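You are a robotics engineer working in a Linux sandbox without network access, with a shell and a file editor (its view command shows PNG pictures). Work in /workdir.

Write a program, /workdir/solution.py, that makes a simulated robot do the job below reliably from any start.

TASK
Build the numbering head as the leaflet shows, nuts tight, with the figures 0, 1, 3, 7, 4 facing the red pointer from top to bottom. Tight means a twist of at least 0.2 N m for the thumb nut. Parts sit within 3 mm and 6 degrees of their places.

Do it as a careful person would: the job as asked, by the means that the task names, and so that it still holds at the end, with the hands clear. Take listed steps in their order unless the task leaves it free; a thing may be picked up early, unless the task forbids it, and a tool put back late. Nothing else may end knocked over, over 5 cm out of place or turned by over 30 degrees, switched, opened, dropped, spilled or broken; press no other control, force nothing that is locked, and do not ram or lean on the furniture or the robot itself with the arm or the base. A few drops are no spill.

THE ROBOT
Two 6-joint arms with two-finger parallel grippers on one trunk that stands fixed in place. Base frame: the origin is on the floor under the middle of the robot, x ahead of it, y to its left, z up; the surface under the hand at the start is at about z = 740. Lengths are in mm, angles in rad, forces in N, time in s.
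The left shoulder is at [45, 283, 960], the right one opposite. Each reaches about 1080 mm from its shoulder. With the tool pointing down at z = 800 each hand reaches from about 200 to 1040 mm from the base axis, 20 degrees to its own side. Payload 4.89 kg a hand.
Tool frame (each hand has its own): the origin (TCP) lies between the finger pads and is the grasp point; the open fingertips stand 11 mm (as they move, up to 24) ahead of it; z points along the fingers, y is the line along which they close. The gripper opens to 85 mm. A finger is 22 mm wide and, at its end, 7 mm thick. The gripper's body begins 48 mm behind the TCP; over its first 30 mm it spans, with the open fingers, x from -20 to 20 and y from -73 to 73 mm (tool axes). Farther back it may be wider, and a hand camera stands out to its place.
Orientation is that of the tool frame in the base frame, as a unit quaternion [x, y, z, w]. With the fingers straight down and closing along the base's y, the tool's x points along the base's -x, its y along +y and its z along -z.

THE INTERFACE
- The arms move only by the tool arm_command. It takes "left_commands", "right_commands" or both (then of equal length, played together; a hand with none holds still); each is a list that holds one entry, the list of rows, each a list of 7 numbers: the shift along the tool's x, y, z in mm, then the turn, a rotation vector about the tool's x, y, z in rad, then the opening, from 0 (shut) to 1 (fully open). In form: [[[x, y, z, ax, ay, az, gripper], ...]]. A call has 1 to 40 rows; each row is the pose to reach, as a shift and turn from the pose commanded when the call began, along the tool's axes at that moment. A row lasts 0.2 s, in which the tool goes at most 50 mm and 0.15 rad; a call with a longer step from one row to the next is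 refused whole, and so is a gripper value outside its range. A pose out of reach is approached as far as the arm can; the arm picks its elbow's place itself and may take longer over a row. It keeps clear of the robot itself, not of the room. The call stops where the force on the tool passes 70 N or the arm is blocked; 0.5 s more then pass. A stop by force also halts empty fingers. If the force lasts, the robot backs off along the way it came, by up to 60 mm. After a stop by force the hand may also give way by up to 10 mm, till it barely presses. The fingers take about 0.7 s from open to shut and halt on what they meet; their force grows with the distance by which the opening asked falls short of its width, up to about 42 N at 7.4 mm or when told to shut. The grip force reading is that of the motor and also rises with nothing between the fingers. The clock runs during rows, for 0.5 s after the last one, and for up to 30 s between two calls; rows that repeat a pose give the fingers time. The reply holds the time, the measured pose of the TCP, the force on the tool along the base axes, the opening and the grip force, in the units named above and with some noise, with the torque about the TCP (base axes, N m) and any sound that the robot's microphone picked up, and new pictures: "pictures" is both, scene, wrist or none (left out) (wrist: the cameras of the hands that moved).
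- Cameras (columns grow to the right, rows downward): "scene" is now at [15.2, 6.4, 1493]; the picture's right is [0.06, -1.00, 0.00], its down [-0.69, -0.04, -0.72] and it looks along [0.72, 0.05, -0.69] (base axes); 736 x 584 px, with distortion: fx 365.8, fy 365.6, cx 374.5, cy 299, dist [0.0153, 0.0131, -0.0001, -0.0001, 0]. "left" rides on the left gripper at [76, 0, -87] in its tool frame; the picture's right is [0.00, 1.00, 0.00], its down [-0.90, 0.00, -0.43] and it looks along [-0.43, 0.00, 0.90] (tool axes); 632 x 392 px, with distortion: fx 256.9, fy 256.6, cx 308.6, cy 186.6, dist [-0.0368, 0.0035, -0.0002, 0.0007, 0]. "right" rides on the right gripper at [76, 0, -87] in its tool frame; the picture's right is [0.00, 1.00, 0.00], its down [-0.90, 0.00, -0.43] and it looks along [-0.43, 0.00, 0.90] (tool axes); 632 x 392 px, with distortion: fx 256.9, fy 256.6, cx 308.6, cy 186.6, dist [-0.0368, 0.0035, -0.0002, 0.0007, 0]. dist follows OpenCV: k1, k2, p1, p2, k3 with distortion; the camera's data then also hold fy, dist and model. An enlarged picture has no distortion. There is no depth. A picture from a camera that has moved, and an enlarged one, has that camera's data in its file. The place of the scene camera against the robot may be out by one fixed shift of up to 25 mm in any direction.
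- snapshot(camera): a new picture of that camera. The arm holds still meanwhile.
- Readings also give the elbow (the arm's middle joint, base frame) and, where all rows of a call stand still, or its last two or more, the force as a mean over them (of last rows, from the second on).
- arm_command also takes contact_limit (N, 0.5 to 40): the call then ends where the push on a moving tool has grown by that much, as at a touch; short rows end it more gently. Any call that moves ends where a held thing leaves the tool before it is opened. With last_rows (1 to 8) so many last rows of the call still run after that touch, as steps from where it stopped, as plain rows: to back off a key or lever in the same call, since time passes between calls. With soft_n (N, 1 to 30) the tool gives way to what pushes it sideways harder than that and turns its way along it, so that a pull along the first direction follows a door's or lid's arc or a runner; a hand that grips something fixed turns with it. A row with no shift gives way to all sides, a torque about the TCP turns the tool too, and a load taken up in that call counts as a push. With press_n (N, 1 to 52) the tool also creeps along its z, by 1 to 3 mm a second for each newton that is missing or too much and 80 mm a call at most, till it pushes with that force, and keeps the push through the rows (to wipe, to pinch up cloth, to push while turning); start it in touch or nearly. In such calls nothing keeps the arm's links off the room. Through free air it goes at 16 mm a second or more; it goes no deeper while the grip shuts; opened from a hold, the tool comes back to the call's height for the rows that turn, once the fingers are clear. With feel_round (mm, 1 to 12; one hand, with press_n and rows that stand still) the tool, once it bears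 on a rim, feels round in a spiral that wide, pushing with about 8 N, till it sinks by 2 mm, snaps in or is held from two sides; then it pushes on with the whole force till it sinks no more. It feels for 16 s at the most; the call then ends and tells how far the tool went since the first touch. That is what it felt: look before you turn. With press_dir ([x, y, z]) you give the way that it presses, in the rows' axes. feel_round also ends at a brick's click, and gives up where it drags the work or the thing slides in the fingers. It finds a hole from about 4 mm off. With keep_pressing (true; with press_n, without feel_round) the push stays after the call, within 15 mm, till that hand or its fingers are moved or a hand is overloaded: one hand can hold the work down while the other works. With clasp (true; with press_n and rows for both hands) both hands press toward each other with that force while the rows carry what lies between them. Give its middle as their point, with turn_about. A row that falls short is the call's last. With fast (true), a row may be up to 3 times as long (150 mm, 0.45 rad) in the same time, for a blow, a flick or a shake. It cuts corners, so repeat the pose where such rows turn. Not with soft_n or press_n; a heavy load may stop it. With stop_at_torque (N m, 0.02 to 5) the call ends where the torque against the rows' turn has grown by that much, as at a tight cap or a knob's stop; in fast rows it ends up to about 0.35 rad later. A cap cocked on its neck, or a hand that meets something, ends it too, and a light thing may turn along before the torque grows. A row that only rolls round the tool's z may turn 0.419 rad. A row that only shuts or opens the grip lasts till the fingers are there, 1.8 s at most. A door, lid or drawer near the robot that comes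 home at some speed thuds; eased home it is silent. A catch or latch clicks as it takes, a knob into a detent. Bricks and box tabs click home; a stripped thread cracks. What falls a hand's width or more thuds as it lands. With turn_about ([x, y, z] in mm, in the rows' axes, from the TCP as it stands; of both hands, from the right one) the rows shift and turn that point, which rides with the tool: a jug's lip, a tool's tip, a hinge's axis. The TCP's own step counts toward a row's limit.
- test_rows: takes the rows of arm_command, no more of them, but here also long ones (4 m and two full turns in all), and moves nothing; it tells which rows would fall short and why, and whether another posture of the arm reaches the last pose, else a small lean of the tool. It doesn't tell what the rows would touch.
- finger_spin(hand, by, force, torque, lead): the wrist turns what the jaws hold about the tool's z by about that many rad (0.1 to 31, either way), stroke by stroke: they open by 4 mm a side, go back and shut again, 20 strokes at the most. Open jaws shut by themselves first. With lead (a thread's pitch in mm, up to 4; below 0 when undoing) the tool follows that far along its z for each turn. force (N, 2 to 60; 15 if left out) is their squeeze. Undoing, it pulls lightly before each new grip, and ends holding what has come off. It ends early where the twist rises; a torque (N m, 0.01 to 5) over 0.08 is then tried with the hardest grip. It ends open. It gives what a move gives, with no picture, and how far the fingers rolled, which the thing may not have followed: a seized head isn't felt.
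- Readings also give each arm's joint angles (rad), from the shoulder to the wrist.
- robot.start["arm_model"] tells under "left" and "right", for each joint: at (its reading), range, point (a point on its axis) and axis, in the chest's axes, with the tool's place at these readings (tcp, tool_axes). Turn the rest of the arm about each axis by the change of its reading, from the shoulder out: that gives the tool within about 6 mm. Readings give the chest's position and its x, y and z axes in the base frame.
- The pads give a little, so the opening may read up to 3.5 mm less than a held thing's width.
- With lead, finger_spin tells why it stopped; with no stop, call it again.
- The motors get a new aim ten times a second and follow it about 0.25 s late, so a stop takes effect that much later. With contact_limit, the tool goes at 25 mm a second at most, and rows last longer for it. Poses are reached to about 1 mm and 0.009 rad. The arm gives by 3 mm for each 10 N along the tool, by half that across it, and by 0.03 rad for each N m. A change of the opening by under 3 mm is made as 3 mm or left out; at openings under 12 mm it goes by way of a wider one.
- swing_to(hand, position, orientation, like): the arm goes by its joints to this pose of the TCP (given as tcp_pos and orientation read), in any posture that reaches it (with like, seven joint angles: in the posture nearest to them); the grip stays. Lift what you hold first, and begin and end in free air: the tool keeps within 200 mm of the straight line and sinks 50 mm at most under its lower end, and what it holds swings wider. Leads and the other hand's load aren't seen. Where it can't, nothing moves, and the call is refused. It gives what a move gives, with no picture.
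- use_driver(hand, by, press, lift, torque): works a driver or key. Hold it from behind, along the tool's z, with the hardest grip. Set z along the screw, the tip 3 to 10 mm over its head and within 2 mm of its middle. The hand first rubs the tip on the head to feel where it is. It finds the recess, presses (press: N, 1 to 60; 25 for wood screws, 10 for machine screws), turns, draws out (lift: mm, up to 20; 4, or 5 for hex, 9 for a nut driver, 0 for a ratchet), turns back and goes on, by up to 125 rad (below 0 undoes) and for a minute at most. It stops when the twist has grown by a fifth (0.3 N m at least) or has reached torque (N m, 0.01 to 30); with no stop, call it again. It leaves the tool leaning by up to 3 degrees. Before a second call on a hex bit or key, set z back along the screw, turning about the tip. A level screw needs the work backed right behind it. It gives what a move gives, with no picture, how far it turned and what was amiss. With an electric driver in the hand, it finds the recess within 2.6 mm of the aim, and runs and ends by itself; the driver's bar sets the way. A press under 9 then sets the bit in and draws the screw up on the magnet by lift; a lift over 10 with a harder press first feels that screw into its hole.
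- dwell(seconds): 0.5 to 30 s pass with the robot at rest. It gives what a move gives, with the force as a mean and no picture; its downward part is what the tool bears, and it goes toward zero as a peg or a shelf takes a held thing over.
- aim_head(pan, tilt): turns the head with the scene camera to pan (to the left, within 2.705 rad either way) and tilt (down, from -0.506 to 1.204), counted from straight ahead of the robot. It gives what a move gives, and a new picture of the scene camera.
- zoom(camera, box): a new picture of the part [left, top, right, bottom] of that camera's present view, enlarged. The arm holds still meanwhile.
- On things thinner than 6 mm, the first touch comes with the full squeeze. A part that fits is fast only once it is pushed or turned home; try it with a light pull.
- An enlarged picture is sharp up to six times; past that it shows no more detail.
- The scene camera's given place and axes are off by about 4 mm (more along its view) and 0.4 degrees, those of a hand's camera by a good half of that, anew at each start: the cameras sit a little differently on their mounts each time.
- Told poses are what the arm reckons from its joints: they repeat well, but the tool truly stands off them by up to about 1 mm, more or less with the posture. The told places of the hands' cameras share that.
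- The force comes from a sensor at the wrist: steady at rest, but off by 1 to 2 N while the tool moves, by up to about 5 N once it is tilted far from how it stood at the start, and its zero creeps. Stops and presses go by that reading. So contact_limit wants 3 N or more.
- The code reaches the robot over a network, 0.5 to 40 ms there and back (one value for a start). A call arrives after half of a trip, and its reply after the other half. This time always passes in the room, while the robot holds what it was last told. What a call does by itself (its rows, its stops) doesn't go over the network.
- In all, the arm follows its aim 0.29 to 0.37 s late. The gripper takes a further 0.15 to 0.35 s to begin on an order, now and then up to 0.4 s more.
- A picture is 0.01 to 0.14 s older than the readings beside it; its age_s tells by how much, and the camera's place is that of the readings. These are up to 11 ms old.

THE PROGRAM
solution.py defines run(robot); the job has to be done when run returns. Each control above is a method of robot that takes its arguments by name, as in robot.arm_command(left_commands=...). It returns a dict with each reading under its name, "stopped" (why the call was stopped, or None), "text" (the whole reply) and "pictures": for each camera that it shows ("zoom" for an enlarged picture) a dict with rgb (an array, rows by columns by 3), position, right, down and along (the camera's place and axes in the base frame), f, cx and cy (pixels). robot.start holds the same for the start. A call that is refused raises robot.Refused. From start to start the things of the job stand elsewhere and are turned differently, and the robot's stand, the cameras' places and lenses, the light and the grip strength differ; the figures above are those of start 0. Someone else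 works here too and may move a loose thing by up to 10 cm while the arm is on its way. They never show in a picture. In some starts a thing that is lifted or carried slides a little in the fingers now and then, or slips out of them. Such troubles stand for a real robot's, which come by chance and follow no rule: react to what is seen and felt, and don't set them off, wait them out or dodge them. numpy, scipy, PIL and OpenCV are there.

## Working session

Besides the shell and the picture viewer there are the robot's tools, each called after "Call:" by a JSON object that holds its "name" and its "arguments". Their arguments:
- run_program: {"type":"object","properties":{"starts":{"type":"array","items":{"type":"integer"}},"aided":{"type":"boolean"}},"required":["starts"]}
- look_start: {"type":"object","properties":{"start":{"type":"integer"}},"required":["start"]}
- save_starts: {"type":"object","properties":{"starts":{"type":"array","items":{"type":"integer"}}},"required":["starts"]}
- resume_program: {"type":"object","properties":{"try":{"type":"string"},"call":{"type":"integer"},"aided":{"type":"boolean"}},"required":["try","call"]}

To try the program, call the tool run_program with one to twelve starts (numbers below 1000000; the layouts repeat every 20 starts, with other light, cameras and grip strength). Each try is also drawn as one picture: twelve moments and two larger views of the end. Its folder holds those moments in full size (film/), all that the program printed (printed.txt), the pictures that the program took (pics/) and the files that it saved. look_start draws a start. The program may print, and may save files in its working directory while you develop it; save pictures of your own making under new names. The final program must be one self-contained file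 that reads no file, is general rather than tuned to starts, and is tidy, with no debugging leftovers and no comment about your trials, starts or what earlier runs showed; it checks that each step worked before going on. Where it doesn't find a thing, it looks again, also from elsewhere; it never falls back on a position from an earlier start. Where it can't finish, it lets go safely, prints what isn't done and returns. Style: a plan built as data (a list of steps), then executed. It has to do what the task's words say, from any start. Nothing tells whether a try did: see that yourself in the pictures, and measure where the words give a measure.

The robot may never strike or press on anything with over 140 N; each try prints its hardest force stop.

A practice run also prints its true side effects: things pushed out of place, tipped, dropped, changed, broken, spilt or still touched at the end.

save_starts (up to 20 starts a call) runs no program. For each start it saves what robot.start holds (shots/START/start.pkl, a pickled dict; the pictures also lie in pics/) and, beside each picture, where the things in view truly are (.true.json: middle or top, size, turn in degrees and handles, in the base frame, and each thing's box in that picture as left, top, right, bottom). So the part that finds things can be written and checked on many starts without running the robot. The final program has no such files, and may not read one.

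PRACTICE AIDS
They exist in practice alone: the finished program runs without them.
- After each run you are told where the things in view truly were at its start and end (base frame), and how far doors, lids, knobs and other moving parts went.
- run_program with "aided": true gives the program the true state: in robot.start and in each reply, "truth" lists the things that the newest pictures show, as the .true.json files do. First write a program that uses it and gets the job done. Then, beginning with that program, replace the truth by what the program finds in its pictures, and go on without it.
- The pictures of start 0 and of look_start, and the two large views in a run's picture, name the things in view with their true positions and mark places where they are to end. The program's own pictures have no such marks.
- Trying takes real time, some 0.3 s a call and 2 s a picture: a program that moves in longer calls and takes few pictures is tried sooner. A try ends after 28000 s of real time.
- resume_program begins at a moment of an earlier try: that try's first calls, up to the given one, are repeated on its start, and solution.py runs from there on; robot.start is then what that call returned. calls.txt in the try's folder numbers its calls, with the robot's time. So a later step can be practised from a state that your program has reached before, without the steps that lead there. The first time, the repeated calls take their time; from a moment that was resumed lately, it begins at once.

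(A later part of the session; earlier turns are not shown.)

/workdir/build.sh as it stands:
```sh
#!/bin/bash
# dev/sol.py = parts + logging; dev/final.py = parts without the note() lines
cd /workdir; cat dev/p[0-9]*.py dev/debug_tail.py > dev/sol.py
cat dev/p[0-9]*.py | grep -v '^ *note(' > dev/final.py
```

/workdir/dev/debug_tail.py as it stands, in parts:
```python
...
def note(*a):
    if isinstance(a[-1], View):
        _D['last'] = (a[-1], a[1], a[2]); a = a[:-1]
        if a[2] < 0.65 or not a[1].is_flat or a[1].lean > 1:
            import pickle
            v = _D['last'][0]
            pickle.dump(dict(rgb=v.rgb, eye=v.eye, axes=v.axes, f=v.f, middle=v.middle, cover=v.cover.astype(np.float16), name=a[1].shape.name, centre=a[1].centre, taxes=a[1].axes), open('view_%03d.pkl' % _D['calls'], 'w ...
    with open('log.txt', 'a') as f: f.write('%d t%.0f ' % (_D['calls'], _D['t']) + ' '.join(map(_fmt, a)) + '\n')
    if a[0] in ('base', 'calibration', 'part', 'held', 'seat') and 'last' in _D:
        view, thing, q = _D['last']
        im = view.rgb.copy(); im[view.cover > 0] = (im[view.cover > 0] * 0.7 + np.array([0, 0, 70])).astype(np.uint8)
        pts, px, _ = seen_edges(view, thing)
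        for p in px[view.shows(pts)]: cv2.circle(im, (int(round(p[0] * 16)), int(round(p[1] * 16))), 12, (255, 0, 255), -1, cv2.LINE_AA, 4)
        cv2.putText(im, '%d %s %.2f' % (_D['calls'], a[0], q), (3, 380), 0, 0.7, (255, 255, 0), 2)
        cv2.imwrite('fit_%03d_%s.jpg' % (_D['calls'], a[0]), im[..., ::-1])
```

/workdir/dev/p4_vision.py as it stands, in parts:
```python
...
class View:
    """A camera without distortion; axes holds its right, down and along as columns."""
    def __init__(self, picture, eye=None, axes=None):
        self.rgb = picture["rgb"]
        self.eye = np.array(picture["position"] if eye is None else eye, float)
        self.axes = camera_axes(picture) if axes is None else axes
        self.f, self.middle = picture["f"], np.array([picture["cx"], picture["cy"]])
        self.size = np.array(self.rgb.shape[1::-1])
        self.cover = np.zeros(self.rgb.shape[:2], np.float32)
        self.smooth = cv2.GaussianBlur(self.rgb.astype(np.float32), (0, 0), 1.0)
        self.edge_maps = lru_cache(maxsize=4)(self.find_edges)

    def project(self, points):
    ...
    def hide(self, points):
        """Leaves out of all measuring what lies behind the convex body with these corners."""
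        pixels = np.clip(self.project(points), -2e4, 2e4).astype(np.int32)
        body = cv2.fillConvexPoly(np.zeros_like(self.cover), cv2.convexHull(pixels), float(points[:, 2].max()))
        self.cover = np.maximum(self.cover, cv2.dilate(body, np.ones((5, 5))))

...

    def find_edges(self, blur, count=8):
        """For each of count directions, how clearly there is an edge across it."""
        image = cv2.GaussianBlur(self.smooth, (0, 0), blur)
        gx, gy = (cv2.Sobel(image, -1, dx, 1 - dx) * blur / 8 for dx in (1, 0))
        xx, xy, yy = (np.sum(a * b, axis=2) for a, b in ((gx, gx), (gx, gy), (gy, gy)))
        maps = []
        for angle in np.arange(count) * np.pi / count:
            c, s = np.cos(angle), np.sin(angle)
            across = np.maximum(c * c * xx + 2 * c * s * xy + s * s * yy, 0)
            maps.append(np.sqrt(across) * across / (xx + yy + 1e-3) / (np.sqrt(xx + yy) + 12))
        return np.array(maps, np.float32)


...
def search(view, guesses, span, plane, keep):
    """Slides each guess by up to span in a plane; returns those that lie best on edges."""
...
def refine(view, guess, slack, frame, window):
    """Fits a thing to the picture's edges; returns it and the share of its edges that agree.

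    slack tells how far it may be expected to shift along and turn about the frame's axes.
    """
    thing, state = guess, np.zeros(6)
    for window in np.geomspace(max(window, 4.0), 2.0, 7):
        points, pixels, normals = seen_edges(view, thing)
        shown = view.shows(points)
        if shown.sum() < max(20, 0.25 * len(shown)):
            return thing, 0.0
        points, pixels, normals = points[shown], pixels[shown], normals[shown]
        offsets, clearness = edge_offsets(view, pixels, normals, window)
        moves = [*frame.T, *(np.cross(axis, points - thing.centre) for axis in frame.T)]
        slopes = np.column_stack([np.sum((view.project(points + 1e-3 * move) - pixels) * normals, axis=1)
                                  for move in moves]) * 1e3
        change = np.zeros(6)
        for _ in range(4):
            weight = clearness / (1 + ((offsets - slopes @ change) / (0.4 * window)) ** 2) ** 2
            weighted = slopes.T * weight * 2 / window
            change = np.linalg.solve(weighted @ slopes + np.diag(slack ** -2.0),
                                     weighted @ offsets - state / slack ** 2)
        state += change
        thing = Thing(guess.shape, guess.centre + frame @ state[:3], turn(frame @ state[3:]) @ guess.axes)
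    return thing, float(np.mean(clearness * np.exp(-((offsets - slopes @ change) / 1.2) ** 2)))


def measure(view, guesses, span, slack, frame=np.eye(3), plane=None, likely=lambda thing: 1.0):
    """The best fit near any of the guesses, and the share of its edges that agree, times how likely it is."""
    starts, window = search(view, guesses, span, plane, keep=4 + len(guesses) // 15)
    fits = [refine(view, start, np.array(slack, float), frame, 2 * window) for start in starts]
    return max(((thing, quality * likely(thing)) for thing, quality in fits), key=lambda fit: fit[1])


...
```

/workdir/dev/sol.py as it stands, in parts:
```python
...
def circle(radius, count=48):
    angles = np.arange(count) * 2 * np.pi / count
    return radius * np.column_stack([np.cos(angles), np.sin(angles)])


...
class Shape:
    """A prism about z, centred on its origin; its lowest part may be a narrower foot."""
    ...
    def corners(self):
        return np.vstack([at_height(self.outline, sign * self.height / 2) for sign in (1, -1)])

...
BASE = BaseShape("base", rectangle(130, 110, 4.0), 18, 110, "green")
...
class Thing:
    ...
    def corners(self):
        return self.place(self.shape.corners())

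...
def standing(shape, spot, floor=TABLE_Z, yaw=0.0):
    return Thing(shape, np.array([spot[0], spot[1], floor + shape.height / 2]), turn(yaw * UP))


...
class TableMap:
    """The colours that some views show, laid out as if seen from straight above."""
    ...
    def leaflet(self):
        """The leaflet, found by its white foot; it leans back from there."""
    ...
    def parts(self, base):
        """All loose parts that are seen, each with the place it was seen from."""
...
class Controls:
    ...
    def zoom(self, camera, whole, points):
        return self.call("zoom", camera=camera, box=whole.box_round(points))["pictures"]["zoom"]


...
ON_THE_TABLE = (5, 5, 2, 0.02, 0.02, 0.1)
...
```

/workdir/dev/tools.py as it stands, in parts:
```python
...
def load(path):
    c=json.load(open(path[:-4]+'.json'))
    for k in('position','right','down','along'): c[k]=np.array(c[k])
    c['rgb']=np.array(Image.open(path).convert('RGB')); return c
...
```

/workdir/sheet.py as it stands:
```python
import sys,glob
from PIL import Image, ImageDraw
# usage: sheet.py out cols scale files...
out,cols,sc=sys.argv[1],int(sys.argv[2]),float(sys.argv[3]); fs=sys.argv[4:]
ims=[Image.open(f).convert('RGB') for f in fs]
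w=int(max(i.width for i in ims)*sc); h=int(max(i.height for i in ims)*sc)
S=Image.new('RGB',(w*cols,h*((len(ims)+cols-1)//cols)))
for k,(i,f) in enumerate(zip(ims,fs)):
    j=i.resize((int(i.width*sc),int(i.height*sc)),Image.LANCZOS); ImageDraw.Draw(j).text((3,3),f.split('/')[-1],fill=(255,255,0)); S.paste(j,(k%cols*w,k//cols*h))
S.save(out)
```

```bash
cd /workdir; ls runs | grep 016; for d in runs/016_*; do echo $d $(ls $d | wc -l) $(tail -1 $d/log.txt 2>/dev/null| cut -c1-100); done; dmesg 2>/dev/null | tail; python3 dev/brief.py runs/016_start35 runs/016_start27 runs/016_start34
```

```text
016_start25
016_start27
016_start28
016_start34
016_start35
016_start38
016_start44
016_start63
runs/016_start25 30 90 t176 grip [-0.1 -0.68 0.1 ] 46.80 [-1.3, 0.3, -0.2]
runs/016_start27 108 327 t931 STEP take the hands away
runs/016_start28 35 100 t178 grasp right [ 911.39 -216.05 775.36 0.04 0. ] 44 True
runs/016_start34 107 355 t721 TROUBLE the base isn't where it was
runs/016_start35 140 402 t1036 STEP take the hands away
runs/016_start38 30 92 t176 grip [-0.09 0.08 0.3 ] 46.70 [0.1, -0.2, 0.1]
runs/016_start44 34 101 t188 grasp right [ 907.28 -241.33 777.95 0.02 0. ] 44 True
runs/016_start63 32 94 t172 part disc[856.17 -49.39 746.62] y-172.6 a[0. 0.] 0.93
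== runs/016_start35

0 t0 find the base : 
25 t48 bring the base: 
25 t48 ring under 4: p.85 p.83 R(-0.1,0.00) g25.8 f0 h.74 d-0.5/0.7/1 drop46 s.68 z1.6 
43 t82 disc with 4: p.96 ANY p.06 <<49 the figure disc isn't where it was>> s.08 z3.4 y-1.5 s.13 z63.8 y0.3 s.08 z0.1 y-1.0 s.14 z64.6 y11.5 p.90 p.96 R(-2.0,-0.63) g46.7 f1 h.93 d-0.0/-0.3/-1 drop0 s.69 z0.8 y0.2 
81 t157 ring under 7: p.83 p.83 R(-0.1,0.00) g25.8 f0 h.73 d-0.5/0.8/1 drop29 s.70 z0.4 
99 t185 disc with 7: p.85 p.89 R(-0.2,0.16) g46.7 f-0 h.84 d0.2/0.2/0 drop19 s.72 z0.2 y-1.2 
117 t217 ring under 3: p.84 p.80 R(-0.1,0.00) g25.8 f-0 h.73 d-0.2/0.4/0 drop10 s.71 z0.5 
135 t248 disc with 3: p.86 p.90 L(0.0,0.00) g46.7 f0 h.88 d-0.1/0.2/-0 drop3 s.76 z0.2 y0.0 
153 t282 ring under 1: p.82 p.78 R(-0.1,0.00) g25.8 f-1 h.74 d-0.5/0.4/0 drop6 s.71 z-0.2 
172 t318 disc with 1: p.89 p.93 L(-0.1,0.00) g46.7 f1 <<182 the figure disc slipped out of the fingers>> s.22 z-1.7 y-13.6 s.22 z-1.6 y-13.0 s.23 z-0.6 y0.1 s.24 z-0.8 y0.0 p.88 p.94 L(0.6,0.00) g46.7 f0 h.87 d-0.1/-0.2/-0 drop-0 s.77 z0.1 y0.1 
216 t401 ring under 0: p.83 p.86 R(-0.1,0.16) g25.8 f-0 h.76 d-0.3/0.6/1 drop8 s.75 z-0.2 
235 t437 disc with 0: p.79 p.87 R(-0.2,0.00) g46.7 f0 h.82 d-0.0/-0.3/0 drop0 s.77 z0.5 y0.1 
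254 t466 sleeve: p.86 p.85 p.86 R(-2.0,0.00) g17.9 f0 h.73 d-0.3/0.5/-0 drop2 s.69 z-1.1 
274 t498 top cheek: p.80 p.79 R(-1.6,0.00) g25.8 f-0 h.73 d-0.4/0.1/0 drop-0 s.63 z-0.9 
293 t528 rear nut: p.82 p.81 R(0.0,0.00) g25.5 f-0 h.70 d-0.4/-0.3/0 drop-0 s.21 z2.3 s.20 z2.4 s.62 z1.5 
316 t560 tighten the re: s.78 z6.0 spin16 spin16 spin5 s.80 z-0.9 <<327 the nut isn't tight on the cheek>> s.83 z-1.0 spin1 s.83 z-0.9 
342 t770 front nut: p.67 ANY p.62 R(0.0,0.63) g23.6 f0 b.00 <<354 the base isn't where it was>> REST s.13 z1.7 s.14 z2.4 s.15 z-0.3 s.16 z2.5 p.83 p.78 R(-0.8,0.00) g23.6 f1 h.62 d0.1/-0.3/1 drop-1 s.75 z-0.7 
392 t862 tighten the fr: s.70 z5.8 spin16 spin16 spin6 s.67 z-0.7 
402 t1036 take the hands:
== runs/016_start27

0 t0 find the base : 
25 t51 bring the base: 
25 t51 ring under 4: p.94 p.90 R(0.1,0.16) g26.0 f-1 h.78 d-0.1/0.6/0 drop46 s.73 z0.4 
43 t84 disc with 4: p.94 p.93 R(0.1,0.63) g46.8 f-4 h.94 d-0.1/-0.2/0 drop0 s.80 z0.2 y0.6 
61 t115 ring under 7: p.94 p.90 R(0.1,0.16) g26.0 f-0 h.80 d-0.3/0.5/0 drop58 s.77 z0.1 
79 t140 disc with 7: p.83 p.83 L(0.3,-0.16) g46.8 f0 h.71 d-0.0/0.4/-0 drop19 s.69 z0.6 y-1.8 
98 t177 ring under 3: p.90 p.86 R(0.1,0.16) g26.0 f-0 h.73 d-0.4/-0.1/0 drop10 s.72 z-0.1 
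117 t213 disc with 3: p.81 p.86 L(0.5,0.16) g46.8 f-1 h.80 d-0.1/0.3/0 drop2 s.75 z0.4 y-0.2 
136 t254 ring under 1: p.87 p.87 R(0.1,0.16) g26.0 f-1 h.77 d-0.3/0.1/0 drop34 FELT4 s.75 z0.0 
157 t296 disc with 1: p.80 p.81 L(0.5,0.00) g46.8 f-1 h.70 d-0.2/0.0/-0 drop-0 s.66 z0.4 y-0.4 
176 t332 ring under 0: p.87 p.86 R(0.1,0.31) g26.0 f-2 h.83 d-0.5/0.5/0 drop9 s.80 z-0.1 
196 t370 disc with 0: p.78 p.81 L(0.3,0.00) g46.8 f0 h.75 d-0.1/0.0/-0 drop0 s.74 z0.1 y0.1 
215 t406 sleeve: p.80 p.75 L(1.8,-0.16) g17.6 f-0 h.61 d0.1/-0.1/0 drop87 FELT7 s.61 z-0.4 
234 t443 top cheek: p.75 p.71 L(-0.5,0.00) g26.0 f2 h.73 d-0.6/0.1/0 drop0 s.65 z-0.9 
253 t475 rear nut: p.78 p.69 L(-1.6,0.16) g25.6 f-1 h.47 d-0.8/0.9/2 drop5 FELT-2 b.61 s.60 z0.7 
273 t509 tighten the re: s.74 z6.1 spin16 spin16 spin6 s.74 z-1.2 
283 t687 front nut: p.80 p.69 R(-0.0,0.16) g24.0 f-1 h.67 d0.4/-0.6/0 drop-0 s.74 z-0.1 
302 t725 tighten the fr: s.70 z6.0 spin16 spin16 spin4 b.00 <<312 the base isn't where it was>> s.76 z-0.9 spin2 s.57 z-0.6 
327 t931 take the hands:
== runs/016_start34

0 t0 find the base : 
25 t48 bring the base: 
25 t48 ring under 4: p.92 p.83 R(-0.0,0.00) g25.9 f0 h.77 d-0.5/0.5/0 drop87 FELT43 s.67 z0.3 
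45 t103 disc with 4: p.88 p.90 L(-0.5,0.63) g46.6 f0 h.82 d-0.0/0.0/0 drop82 FELT2 s.75 z0.6 y0.3 
65 t151 ring under 7: p.87 p.84 R(-0.0,0.00) g25.9 f0 h.78 d-0.3/0.2/0 drop28 s.65 z0.0 
84 t185 disc with 7: p.79 p.81 L(-0.8,-0.16) g46.6 f0 h.88 d0.1/0.1/-0 drop19 s.71 z0.4 y-0.2 
104 t227 ring under 3: p.88 p.87 R(-0.0,0.16) g25.9 f0 h.80 d-0.2/0.0/0 drop10 s.74 z0.4 
123 t264 disc with 3: p.85 p.80 L(-0.1,-0.16) g46.6 f0 h.74 d-0.2/-0.1/-0 drop1 s.68 z0.5 y0.0 
142 t301 ring under 1: p.89 p.85 R(-0.0,0.31) g25.9 f-0 h.83 d-0.2/-0.4/0 drop8 s.77 z-0.1 
162 t337 disc with 1: p.80 p.86 L(0.2,0.00) g46.6 f0 h.76 d0.0/-0.3/0 drop-0 s.75 z0.2 y-0.1 
182 t375 ring under 0: p.87 p.90 R(-0.0,0.63) g25.9 f-0 h.88 d-0.3/0.7/0 drop10 s.77 z-0.3 
202 t413 disc with 0: p.81 p.83 L(-1.1,0.00) g46.6 f-0 h.75 d-0.1/0.1/0 drop-0 s.72 z0.1 y0.3 
222 t454 sleeve: p.81 p.79 L(2.1,-0.16) g17.8 f1 h.64 d-0.2/-0.1/-0 drop86 FELT7 b.56 s.64 z-1.1 
242 t496 top cheek: p.84 p.82 R(-1.2,0.00) g25.9 f0 h.73 d0.0/-0.0/0 drop0 s.66 z-0.5 
262 t532 rear nut: p.84 ANY p.37 <<267 the thumb nut isn't where it was>> s.19 z0.7 s.12 z4.6 s.09 z2.0 s.11 z6.5 p.84 p.84 L(-1.6,-0.31) g25.5 f-0 h.67 d-0.1/-0.4/0 drop-0 s.80 z-0.3 
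299 t594 tighten the re: b.00 <<301 the base isn't where it was>> b.00 <<310 the base isn't where it was>> b.00 <<319 the base isn't where it was>> b.00 <<328 the base isn't where it was>> b.00 <<337 the base isn't where it was>> b.00 <<346 the base isn't where it was>> b.00 <<355 the base isn't where it was>>
```

```bash
cd /workdir; python3 sheet.py /tmp/a.png 3 1 runs/016_start34/fit_301_base.jpg runs/016_start34/fit_267_part.jpg runs/016_start35/fit_354_base.jpg runs/016_start27/fit_312_base.jpg runs/016_start35/fit_347_part.jpg runs/016_start35/fit_049_part.jpg; ls runs/016_start35/fit_3[45]*; awk '$1>=316 && $1<=354' runs/016_start35/log.txt | cut -c1-420;  awk '$1>=262 && $1<=275' runs/016_start34/log.txt | cut -c1-300
```

```text
runs/016_start35/fit_341_base.jpg
runs/016_start35/fit_342_seat.jpg
runs/016_start35/fit_346_part.jpg
runs/016_start35/fit_348_part.jpg
runs/016_start35/fit_354_base.jpg
316 t560 seat nut[700.97 -78.75 871.1 ] y21.7 a[ 0.  -0.6] 0.62 nut[701.2  -78.46 869.6 ] y21.8 a[0. 0.]
316 t560 STEP tighten the rear nut
319 t566 base base[738.53 -63.61 748.86] y21.9 a[-0.1 -0. ] 0.80
320 t566 seat nut[701.59 -78.38 869.03] y21.8 a[-0.  0.] 0.78 nut[701.21 -78.58 863.  ] y21.9 a[0. 0.]
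322 t632 spin [701.6 -78.9 885.9] ['fingers rolled: 16.005', 'strokes: 7']
323 t697 spin [701.3 -79.  882.1] ['fingers rolled: 16.005', 'strokes: 7']
324 t727 spin [701.1 -79.  880.8] ['fingers rolled: 5.393', 'strokes: 4']
326 t728 base base[738.52 -63.47 749.03] y21.8 a[-0.1 -0. ] 0.82
327 t728 seat nut[701.26 -78.18 862.08] y23.3 a[0.1 0.1] 0.80 nut[701.09 -78.43 863.  ] y21.8 a[0. 0.]
327 t728 TROUBLE the nut isn't tight on the cheek
333 t735 survey base[738.83 -64.38 748.75] y22.3 a[ 0.4 -0. ] leaflet[1016.79  -75.17  872.16] y-1.4 a[-50.8   1.3] board[ 862.78 -357.98  744.  ] y-5.1 a[0. 0.] nut[1087.92 -385.81  747.  ] y0.6 a[0. 0.]
336 t748 base base[738.93 -63.05 748.76] y21.8 a[-0.1 -0.1] 0.81
337 t748 seat nut[701.63 -78.14 862.04] y22.5 a[0.4 0.2] 0.83 nut[701.6  -78.24 863.  ] y21.8 a[0. 0.]
339 t768 stopped finger_spin the twist at the wrist rose to the torque asked for
339 t768 spin [701.3 -78.4 881.1] ['fingers rolled: 1.012', 'strokes: 2', 'stopped: the twist at the wrist rose to the torque asked for']
341 t770 base base[738.97 -63.44 748.82] y21.8 a[-0.1 -0.1] 0.79
342 t770 seat nut[701.59 -78.44 862.06] y20.5 a[ 0.2 -0. ] 0.83 nut[701.62 -78.52 863.  ] y21.8 a[0. 0.]
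342 t770 STEP put on the front nut
342 t770 grasp right [1081.85 -385.87  767.3     0.01    0.63] 44 True
346 t781 part nut[1087.2  -389.42  746.21] y1.0 a[0. 0.] 0.67
346 t781 grasp right [1081.26 -389.53  767.3     0.02    0.63] 44 True
348 t783 plain nut[1087.53 -389.37  746.53] y0.6 a[-0.5  0.2] 0.62 any nut[1086.04 -389.58  747.28] y0.3 a[-0.   0.7] 0.61
348 t783 part nut[1087.53 -389.37  746.53] y0.6 a[0. 0.] 0.62
348 t783 grasp right [1081.53 -389.43  767.3     0.01    0.63] 44 True
350 t789 grip [-0.23  0.03  0.2 ] 23.60 [-0.1, 1.1, 0.3]
354 t799 base base[738.97 -63.44 749.  ] y21.8 a[0. 0.] 0.00
354 t799 TROUBLE the base isn't where it was
354 t799 rest [731.77 107.89 768.04   0.02   0.63]
262 t532 seat cheek[729.45  25.69 851.53] y31.1 a[0.3 0.3] 0.66 cheek[729.1   25.26 852.  ] y31.5 a[0. 0.]
262 t532 STEP put on the rear nut
262 t532 grasp right [596.01 -58.09 765.53   0.52   0.  ] 44 True
265 t538 part nut[598.77 -58.51 746.22] y0.4 a[0. 0.] 0.84
265 t538 grasp right [598.77 -58.51 765.33   0.53   0.  ] 44 True
267 t540 plain ring[598.42 -60.04 742.05] y0.4 a[0.1 0.1] 0.09 any ring[593.31 -51.26 753.45] y0.1 a[52.7  0.5] 0.41
267 t540 part ring[593.31 -51.26 753.45] y0.1 a[52.7  0.5] 0.37
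267 t540 TROUBLE the thumb nut isn't where it was
272 t548 survey base[739.76  32.39 749.  ] y31.2 a[-0.3 -0.1] leaflet[1020.79  152.83  872.16] y-1.4 a[-50.8   1.3] board[ 925.85 -134.79  744.  ] y-1.3 a[0. 0.] nut[903.51  62.94 747.  ] y0.1 a[0. 0.] nut[636.21 -20.86 747.  ] y-0.0 a[0. 0.] sleeve[680.3   16.67 803.42] y0.1 a[0. 0.]
275 t562 base base[739.76  32.11 748.47] y31.5 a[ 0.1 -0.1] 0.84Traceback (most recent call last):
  File "/workdir/sheet.py", line 5, in <module>
    ims=[Image.open(f).convert('RGB') for f in fs]
         ~~~~~~~~~~^^^
    fp = builtins.open(filename, "rb")
FileNotFoundError: [Errno 2] No such file or directory: 'runs/016_start35/fit_347_part.jpg'
```

```bash
cd /workdir; python3 sheet.py /tmp/a.png 3 1 runs/016_start34/fit_301_base.jpg runs/016_start34/fit_267_part.jpg runs/016_start35/fit_354_base.jpg runs/016_start27/fit_312_base.jpg runs/016_start35/fit_348_part.jpg runs/016_start35/fit_049_part.jpg  runs/016_start35/fit_319_base.jpg runs/016_start34/fit_298_base.jpg runs/016_start35/fit_346_part.jpg
```

```text
(no output)
```

View /tmp/a.png

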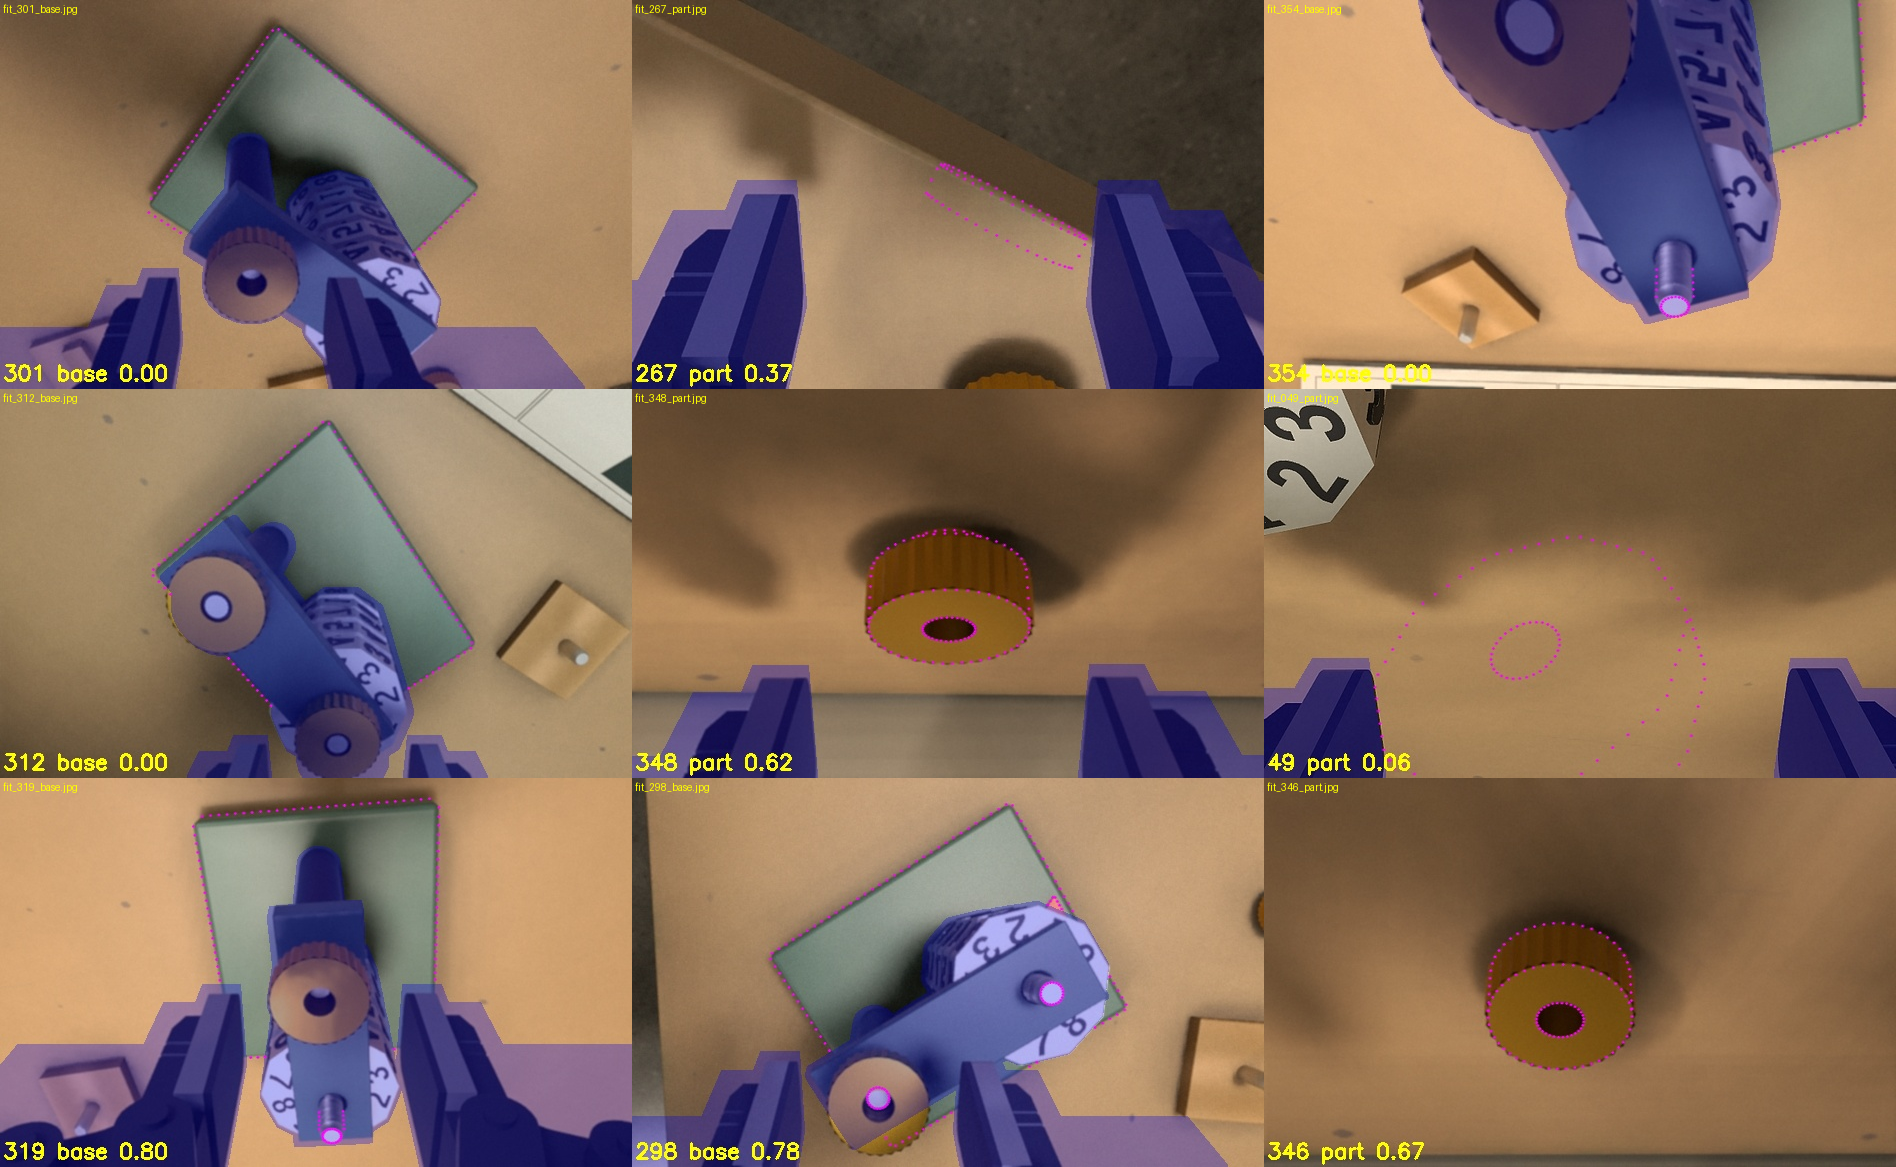

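```bash
cd /workdir; cat > dev/ed.py <<'EOF'
def sub(f,a,b,n=1):
    f='/workdir/dev/'+f if not f.startswith('/') else f
    s=open(f).read(); assert s.count(a)>=1,(f,a); assert n==0 or s.count(a)==n,(f,a,s.count(a)); open(f,'w').write(s.replace(a,b))
EOF
python3 - <<'EOF'
import sys; sys.path.insert(0,'dev')
from ed import sub
f='p4_vision.py'
sub(f,"        self.edge_maps = lru_cache(maxsize=4)(self.find_edges)\n","")
sub(f,"def find_edges(self, blur, count=8):","def edge_maps(self, blur, count=8):")
sub(f,"shown.sum() < max(20, 0.25 * len(shown))","shown.sum() < 30")
sub('debug_tail.py',"    with open('log.txt', 'a') as f:","""    if a[0] == 'STEP':
        import resource, time
        a = a + ('| %dMB %ds' % (resource.getrusage(resource.RUSAGE_SELF).ru_maxrss / 1024, time.process_time()),)
    with open('log.txt', 'a') as f:""")
EOF
./build.sh; cat > /tmp/w.py <<'EOF'
import sys,time,resource; sys.path.insert(0,'/workdir/dev')
from dbg import *
m=lambda s: print(s,resource.getrusage(resource.RUSAGE_SELF).ru_maxrss//1024,'MB',round(time.process_time(),1))
m('import')
sh=np.array([-16.68,-4.75,-12.49])
ps=[load('/workdir/runs/014_start24/pics/%03d_zoom.png'%n) for n in (29,30,31,32)]
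views=[View(p,p['position']+sh) for p in ps]
t=TableMap(views[:3]); m('map')
L=t.leaflet(); t.hide(L.corners()); m('leaflet')
spot=t.base()
guesses = [standing(BASE, spot, yaw=yaw) for yaw in np.arange(48) * np.pi / 24]
base, quality = measure(views[3], guesses, 25, (10, 10, 15, 0.005, 0.005, 0.1)); m('base')
P=t.parts(base); m('parts %d'%len(P))
EOF
cd /tmp; python3 /tmp/w.py
```

```text
import 108 MB 0.6
map 189 MB 1.1
leaflet 232 MB 1.6
base 242 MB 5.4
parts 14 242 MB 8.3
```

```bash
cd /workdir; ls runs/016_start35/fit_3[01]* runs/016_start27/fit_2[67]*; awk '$1>=293 && $1<=316' runs/016_start35/log.txt | cut -c1-250; awk '$1>=253 && $1<=273' runs/016_start27/log.txt | cut -c1-250
```

```text
runs/016_start27/fit_263_base.jpg
runs/016_start27/fit_264_held.jpg
runs/016_start27/fit_272_base.jpg
runs/016_start27/fit_273_seat.jpg
runs/016_start27/fit_275_base.jpg
runs/016_start27/fit_276_seat.jpg
runs/016_start35/fit_303_base.jpg
runs/016_start35/fit_304_held.jpg
runs/016_start35/fit_310_base.jpg
runs/016_start35/fit_311_seat.jpg
runs/016_start35/fit_312_seat.jpg
runs/016_start35/fit_315_base.jpg
runs/016_start35/fit_316_seat.jpg
runs/016_start35/fit_319_base.jpg
293 t528 seat cheek[726.88 -67.43 851.06] y21.9 a[-0.4  0. ] 0.63 cheek[726.56 -68.34 852.  ] y21.8 a[0. 0.]
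293 t528 STEP put on the rear nut
293 t528 grasp right [ 788.46 -219.11  765.53   -0.      0.  ] 44 True
296 t535 part nut[ 786.8  -218.47  745.83] y1.3 a[0. 0.] 0.82
296 t535 grasp right [ 786.8  -218.47  765.33    0.02    0.  ] 44 True
298 t537 part nut[ 786.73 -218.47  746.1 ] y1.9 a[0. 0.] 0.81
298 t537 grasp right [ 786.73 -218.47  765.33    0.03    0.  ] 44 True
300 t541 grip [-0.63  0.27  0.47] 25.50 [0.4, 0.8, -0.2]
303 t546 base base[738.55 -63.1  748.83] y21.9 a[-0.2 -0.1] 0.82
304 t546 held nut[-0.87  0.07 19.39] y-179.9 a[0.2 0.1] 0.70 nut[-0.51  0.   19.7 ] y-180.0 a[-0.3  0.1]
306 t550 over [ 0.7  -0.12 12.1 ]
307 t552 stopped arm_command stopped in row 2 (right hand): the force on the tool changed by as muc
307 t552 lowered 862.10 [ 0.6  -0.12 -0.5 ] [-0.5, 0.0, 1.0]
310 t554 base base[742.85 -63.34 744.87] y22.0 a[-0.1  0.2] 0.71
311 t554 seat nut[705.49 -78.22 871.91] y22.0 a[0.3 0.3] 0.21 nut[705.5  -77.83 869.6 ] y22.0 a[0. 0.]
312 t554 seat nut[705.46 -78.22 872.04] y22.1 a[0.1 0.3] 0.20 nut[705.5  -77.83 869.6 ] y22.0 a[0. 0.]
315 t560 base base[738.3  -63.54 749.38] y21.8 a[ 0. -0.] 0.73
316 t560 seat nut[700.97 -78.75 871.1 ] y21.7 a[ 0.  -0.6] 0.62 nut[701.2  -78.46 869.6 ] y21.8 a[0. 0.]
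316 t560 STEP tighten the rear nut
253 t475 seat cheek[824.23 122.3  851.06] y-110.7 a[-0.1 -0. ] 0.65 cheek[825.05 121.65 852.  ] y-110.8 a[0. 0.]
253 t475 STEP put on the rear nut
253 t475 grasp left [ 803.04 -122.99  766.76   -1.58    0.16] 44 True
256 t483 part nut[ 804.81 -122.16  745.41] y0.4 a[0. 0.] 0.78
256 t483 grasp left [ 804.82 -123.06  766.76   -1.56    0.16] 44 True
258 t485 part nut[ 805.2  -122.42  745.95] y0.5 a[0. 0.] 0.69
258 t485 grasp left [ 805.21 -123.4   766.76   -1.56    0.16] 44 True
260 t489 grip [0.29 0.2  0.04] 25.60 [0.0, -0.5, -0.6]
263 t495 base base[819.5  109.72 749.04] y-110.9 a[ 0.3 -0. ] 0.79
264 t495 held nut[ 3.29  0.2  21.38] y90.1 a[-6.7  0.3] 0.47 nut[ 4.06  0.   20.47] y90.1 a[-9.   0.3]
266 t499 over [ 0.19 -0.12 12.08]
267 t500 stopped arm_command stopped in row 2 (left hand): the force on the tool changed by as much
267 t500 lowered 867.38 [-0.01 -0.12  4.78] [0.0, -0.3, -0.7]
268 t505 stopped arm_command stopped in row 1 (left hand): it sank and bears again, or is held from
268 t505 felt [-0.41 -1.52 -2.22] stopped in row 1 (left hand): it sank and bears again, or is held from two sides; the commanded pose is now the measured one
272 t509 base base[819.55 110.39 749.13] y-110.5 a[ 0.3 -0.1] 0.61
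273 t509 seat nut[834.35 147.9  870.32] y-110.4 a[0.4 0.2] 0.60 nut[834.15 147.74 869.6 ] y-110.5 a[0. 0.]
273 t509 STEP tighten the rear nut
```

```bash
cd /workdir; python3 sheet.py /tmp/a.png 3 1 runs/016_start35/fit_310_base.jpg runs/016_start35/fit_311_seat.jpg runs/016_start35/fit_316_seat.jpg runs/016_start27/fit_264_held.jpg runs/016_start27/fit_272_base.jpg runs/016_start27/fit_273_seat.jpg
```

```text
(no output)
```

View /tmp/a.png

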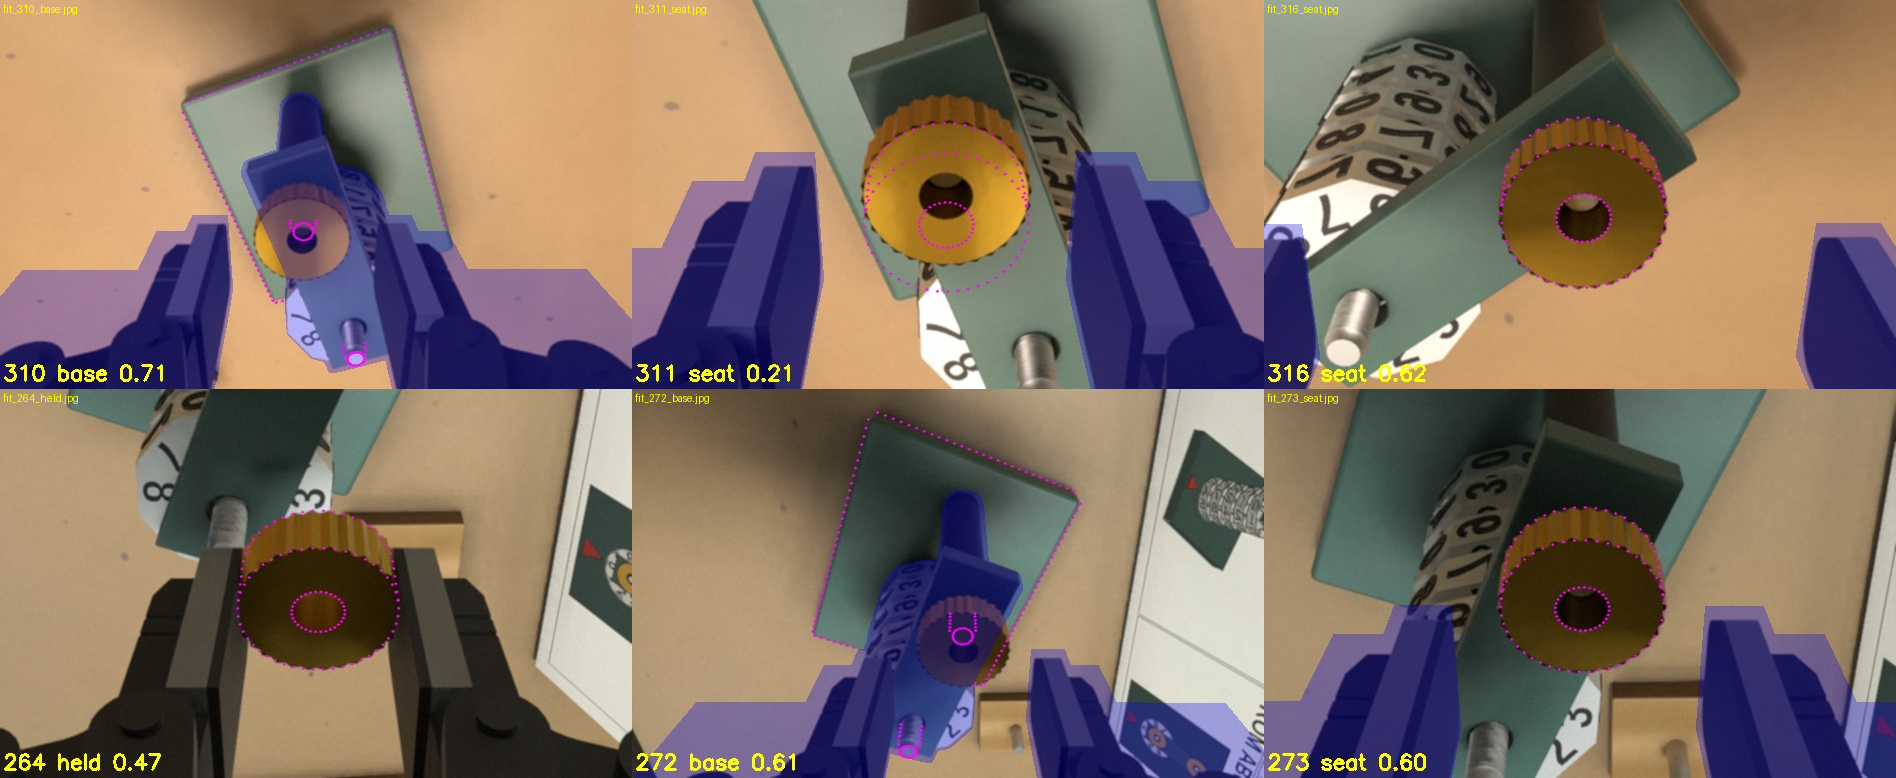

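```bash
cd /workdir; head -12 runs/016_start35/calls.txt | cut -c1-150; cat >> dev/dbg.py <<'EOF'

import glob, re
def zooms(run):
    """call number -> picture path"""
    calls=[int(l.split()[0].strip('.:')) for l in open(run+'/calls.txt') if ' zoom' in l[:40] or 'zoom(' in l[:40]]
    return dict(zip(calls,sorted(glob.glob(run+'/pics/*_zoom.png'))))
def logged(run,kind):
    """(call, name, centre, yaw, lean vec, quality) of logged fits"""
    for l in open(run+'/log.txt'):
        w=l.split()
        if len(w)>3 and w[2]==kind:
            m=re.search(r' (\w+)\[([^\]]*)\] y(-?[\d.]+) a\[([^\]]*)\] ([\d.]+)',l)
            yield int(w[0]),m[1],np.array(m[2].split(),float),np.radians(float(m[3])),np.radians(np.array(m[4].split(),float)),float(m[5])
EOF
cat > /tmp/w.py <<'EOF'
import sys; sys.path.insert(0,'/workdir/dev')
from dbg import *
R=[]
for run in ['runs/016_start35','runs/016_start27','runs/016_start34','runs/014_start21','runs/014_start22','runs/014_start26']:
    run='/workdir/'+run; Z=zooms(run)
    for kind in ('part','seat'):
        for n,name,c,yaw,a,q in logged(run,kind):
            if name=='nut' and q>0.45:
                v=View(load(Z[n])); row=[]
                for r in (13,12.85,12.7,12.55):
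                    sh=Shape("thumb nut", circle(r), 14, 26, "brass", ((0, 4.3),), foot=4, one_way_up=True)
                    t,qq=measure(v,[Thing(sh,c)],3,ON_THE_TABLE); row+= [qq,t.centre[2]-c[2]]
                R.append(row+[q,c[2] if kind=='part' else np.nan])
R=np.array(R); print(len(R)); print(np.nanmean(R,0)); print(np.nanmin(R,0))
EOF
cd /tmp; python3 /tmp/w.py
```

```text
1 3.3 s arm_command
2 5.7 s arm_command
3 6.7 s aim_head
4 6.8 s zoom
5 6.8 s zoom
6 6.8 s zoom
7 7.8 s zoom
8 15.8 s arm_command
9 15.8 s zoom
10 19.4 s arm_command
11 19.4 s zoom
12 25.1 s arm_command
59
[  0.71  -1.25   0.69  -0.12   0.66   1.09   0.61   2.24   0.76 746.15]
[  0.15  -5.54   0.15  -4.37   0.15  -2.95   0.15  -1.9    0.57 745.41]
```

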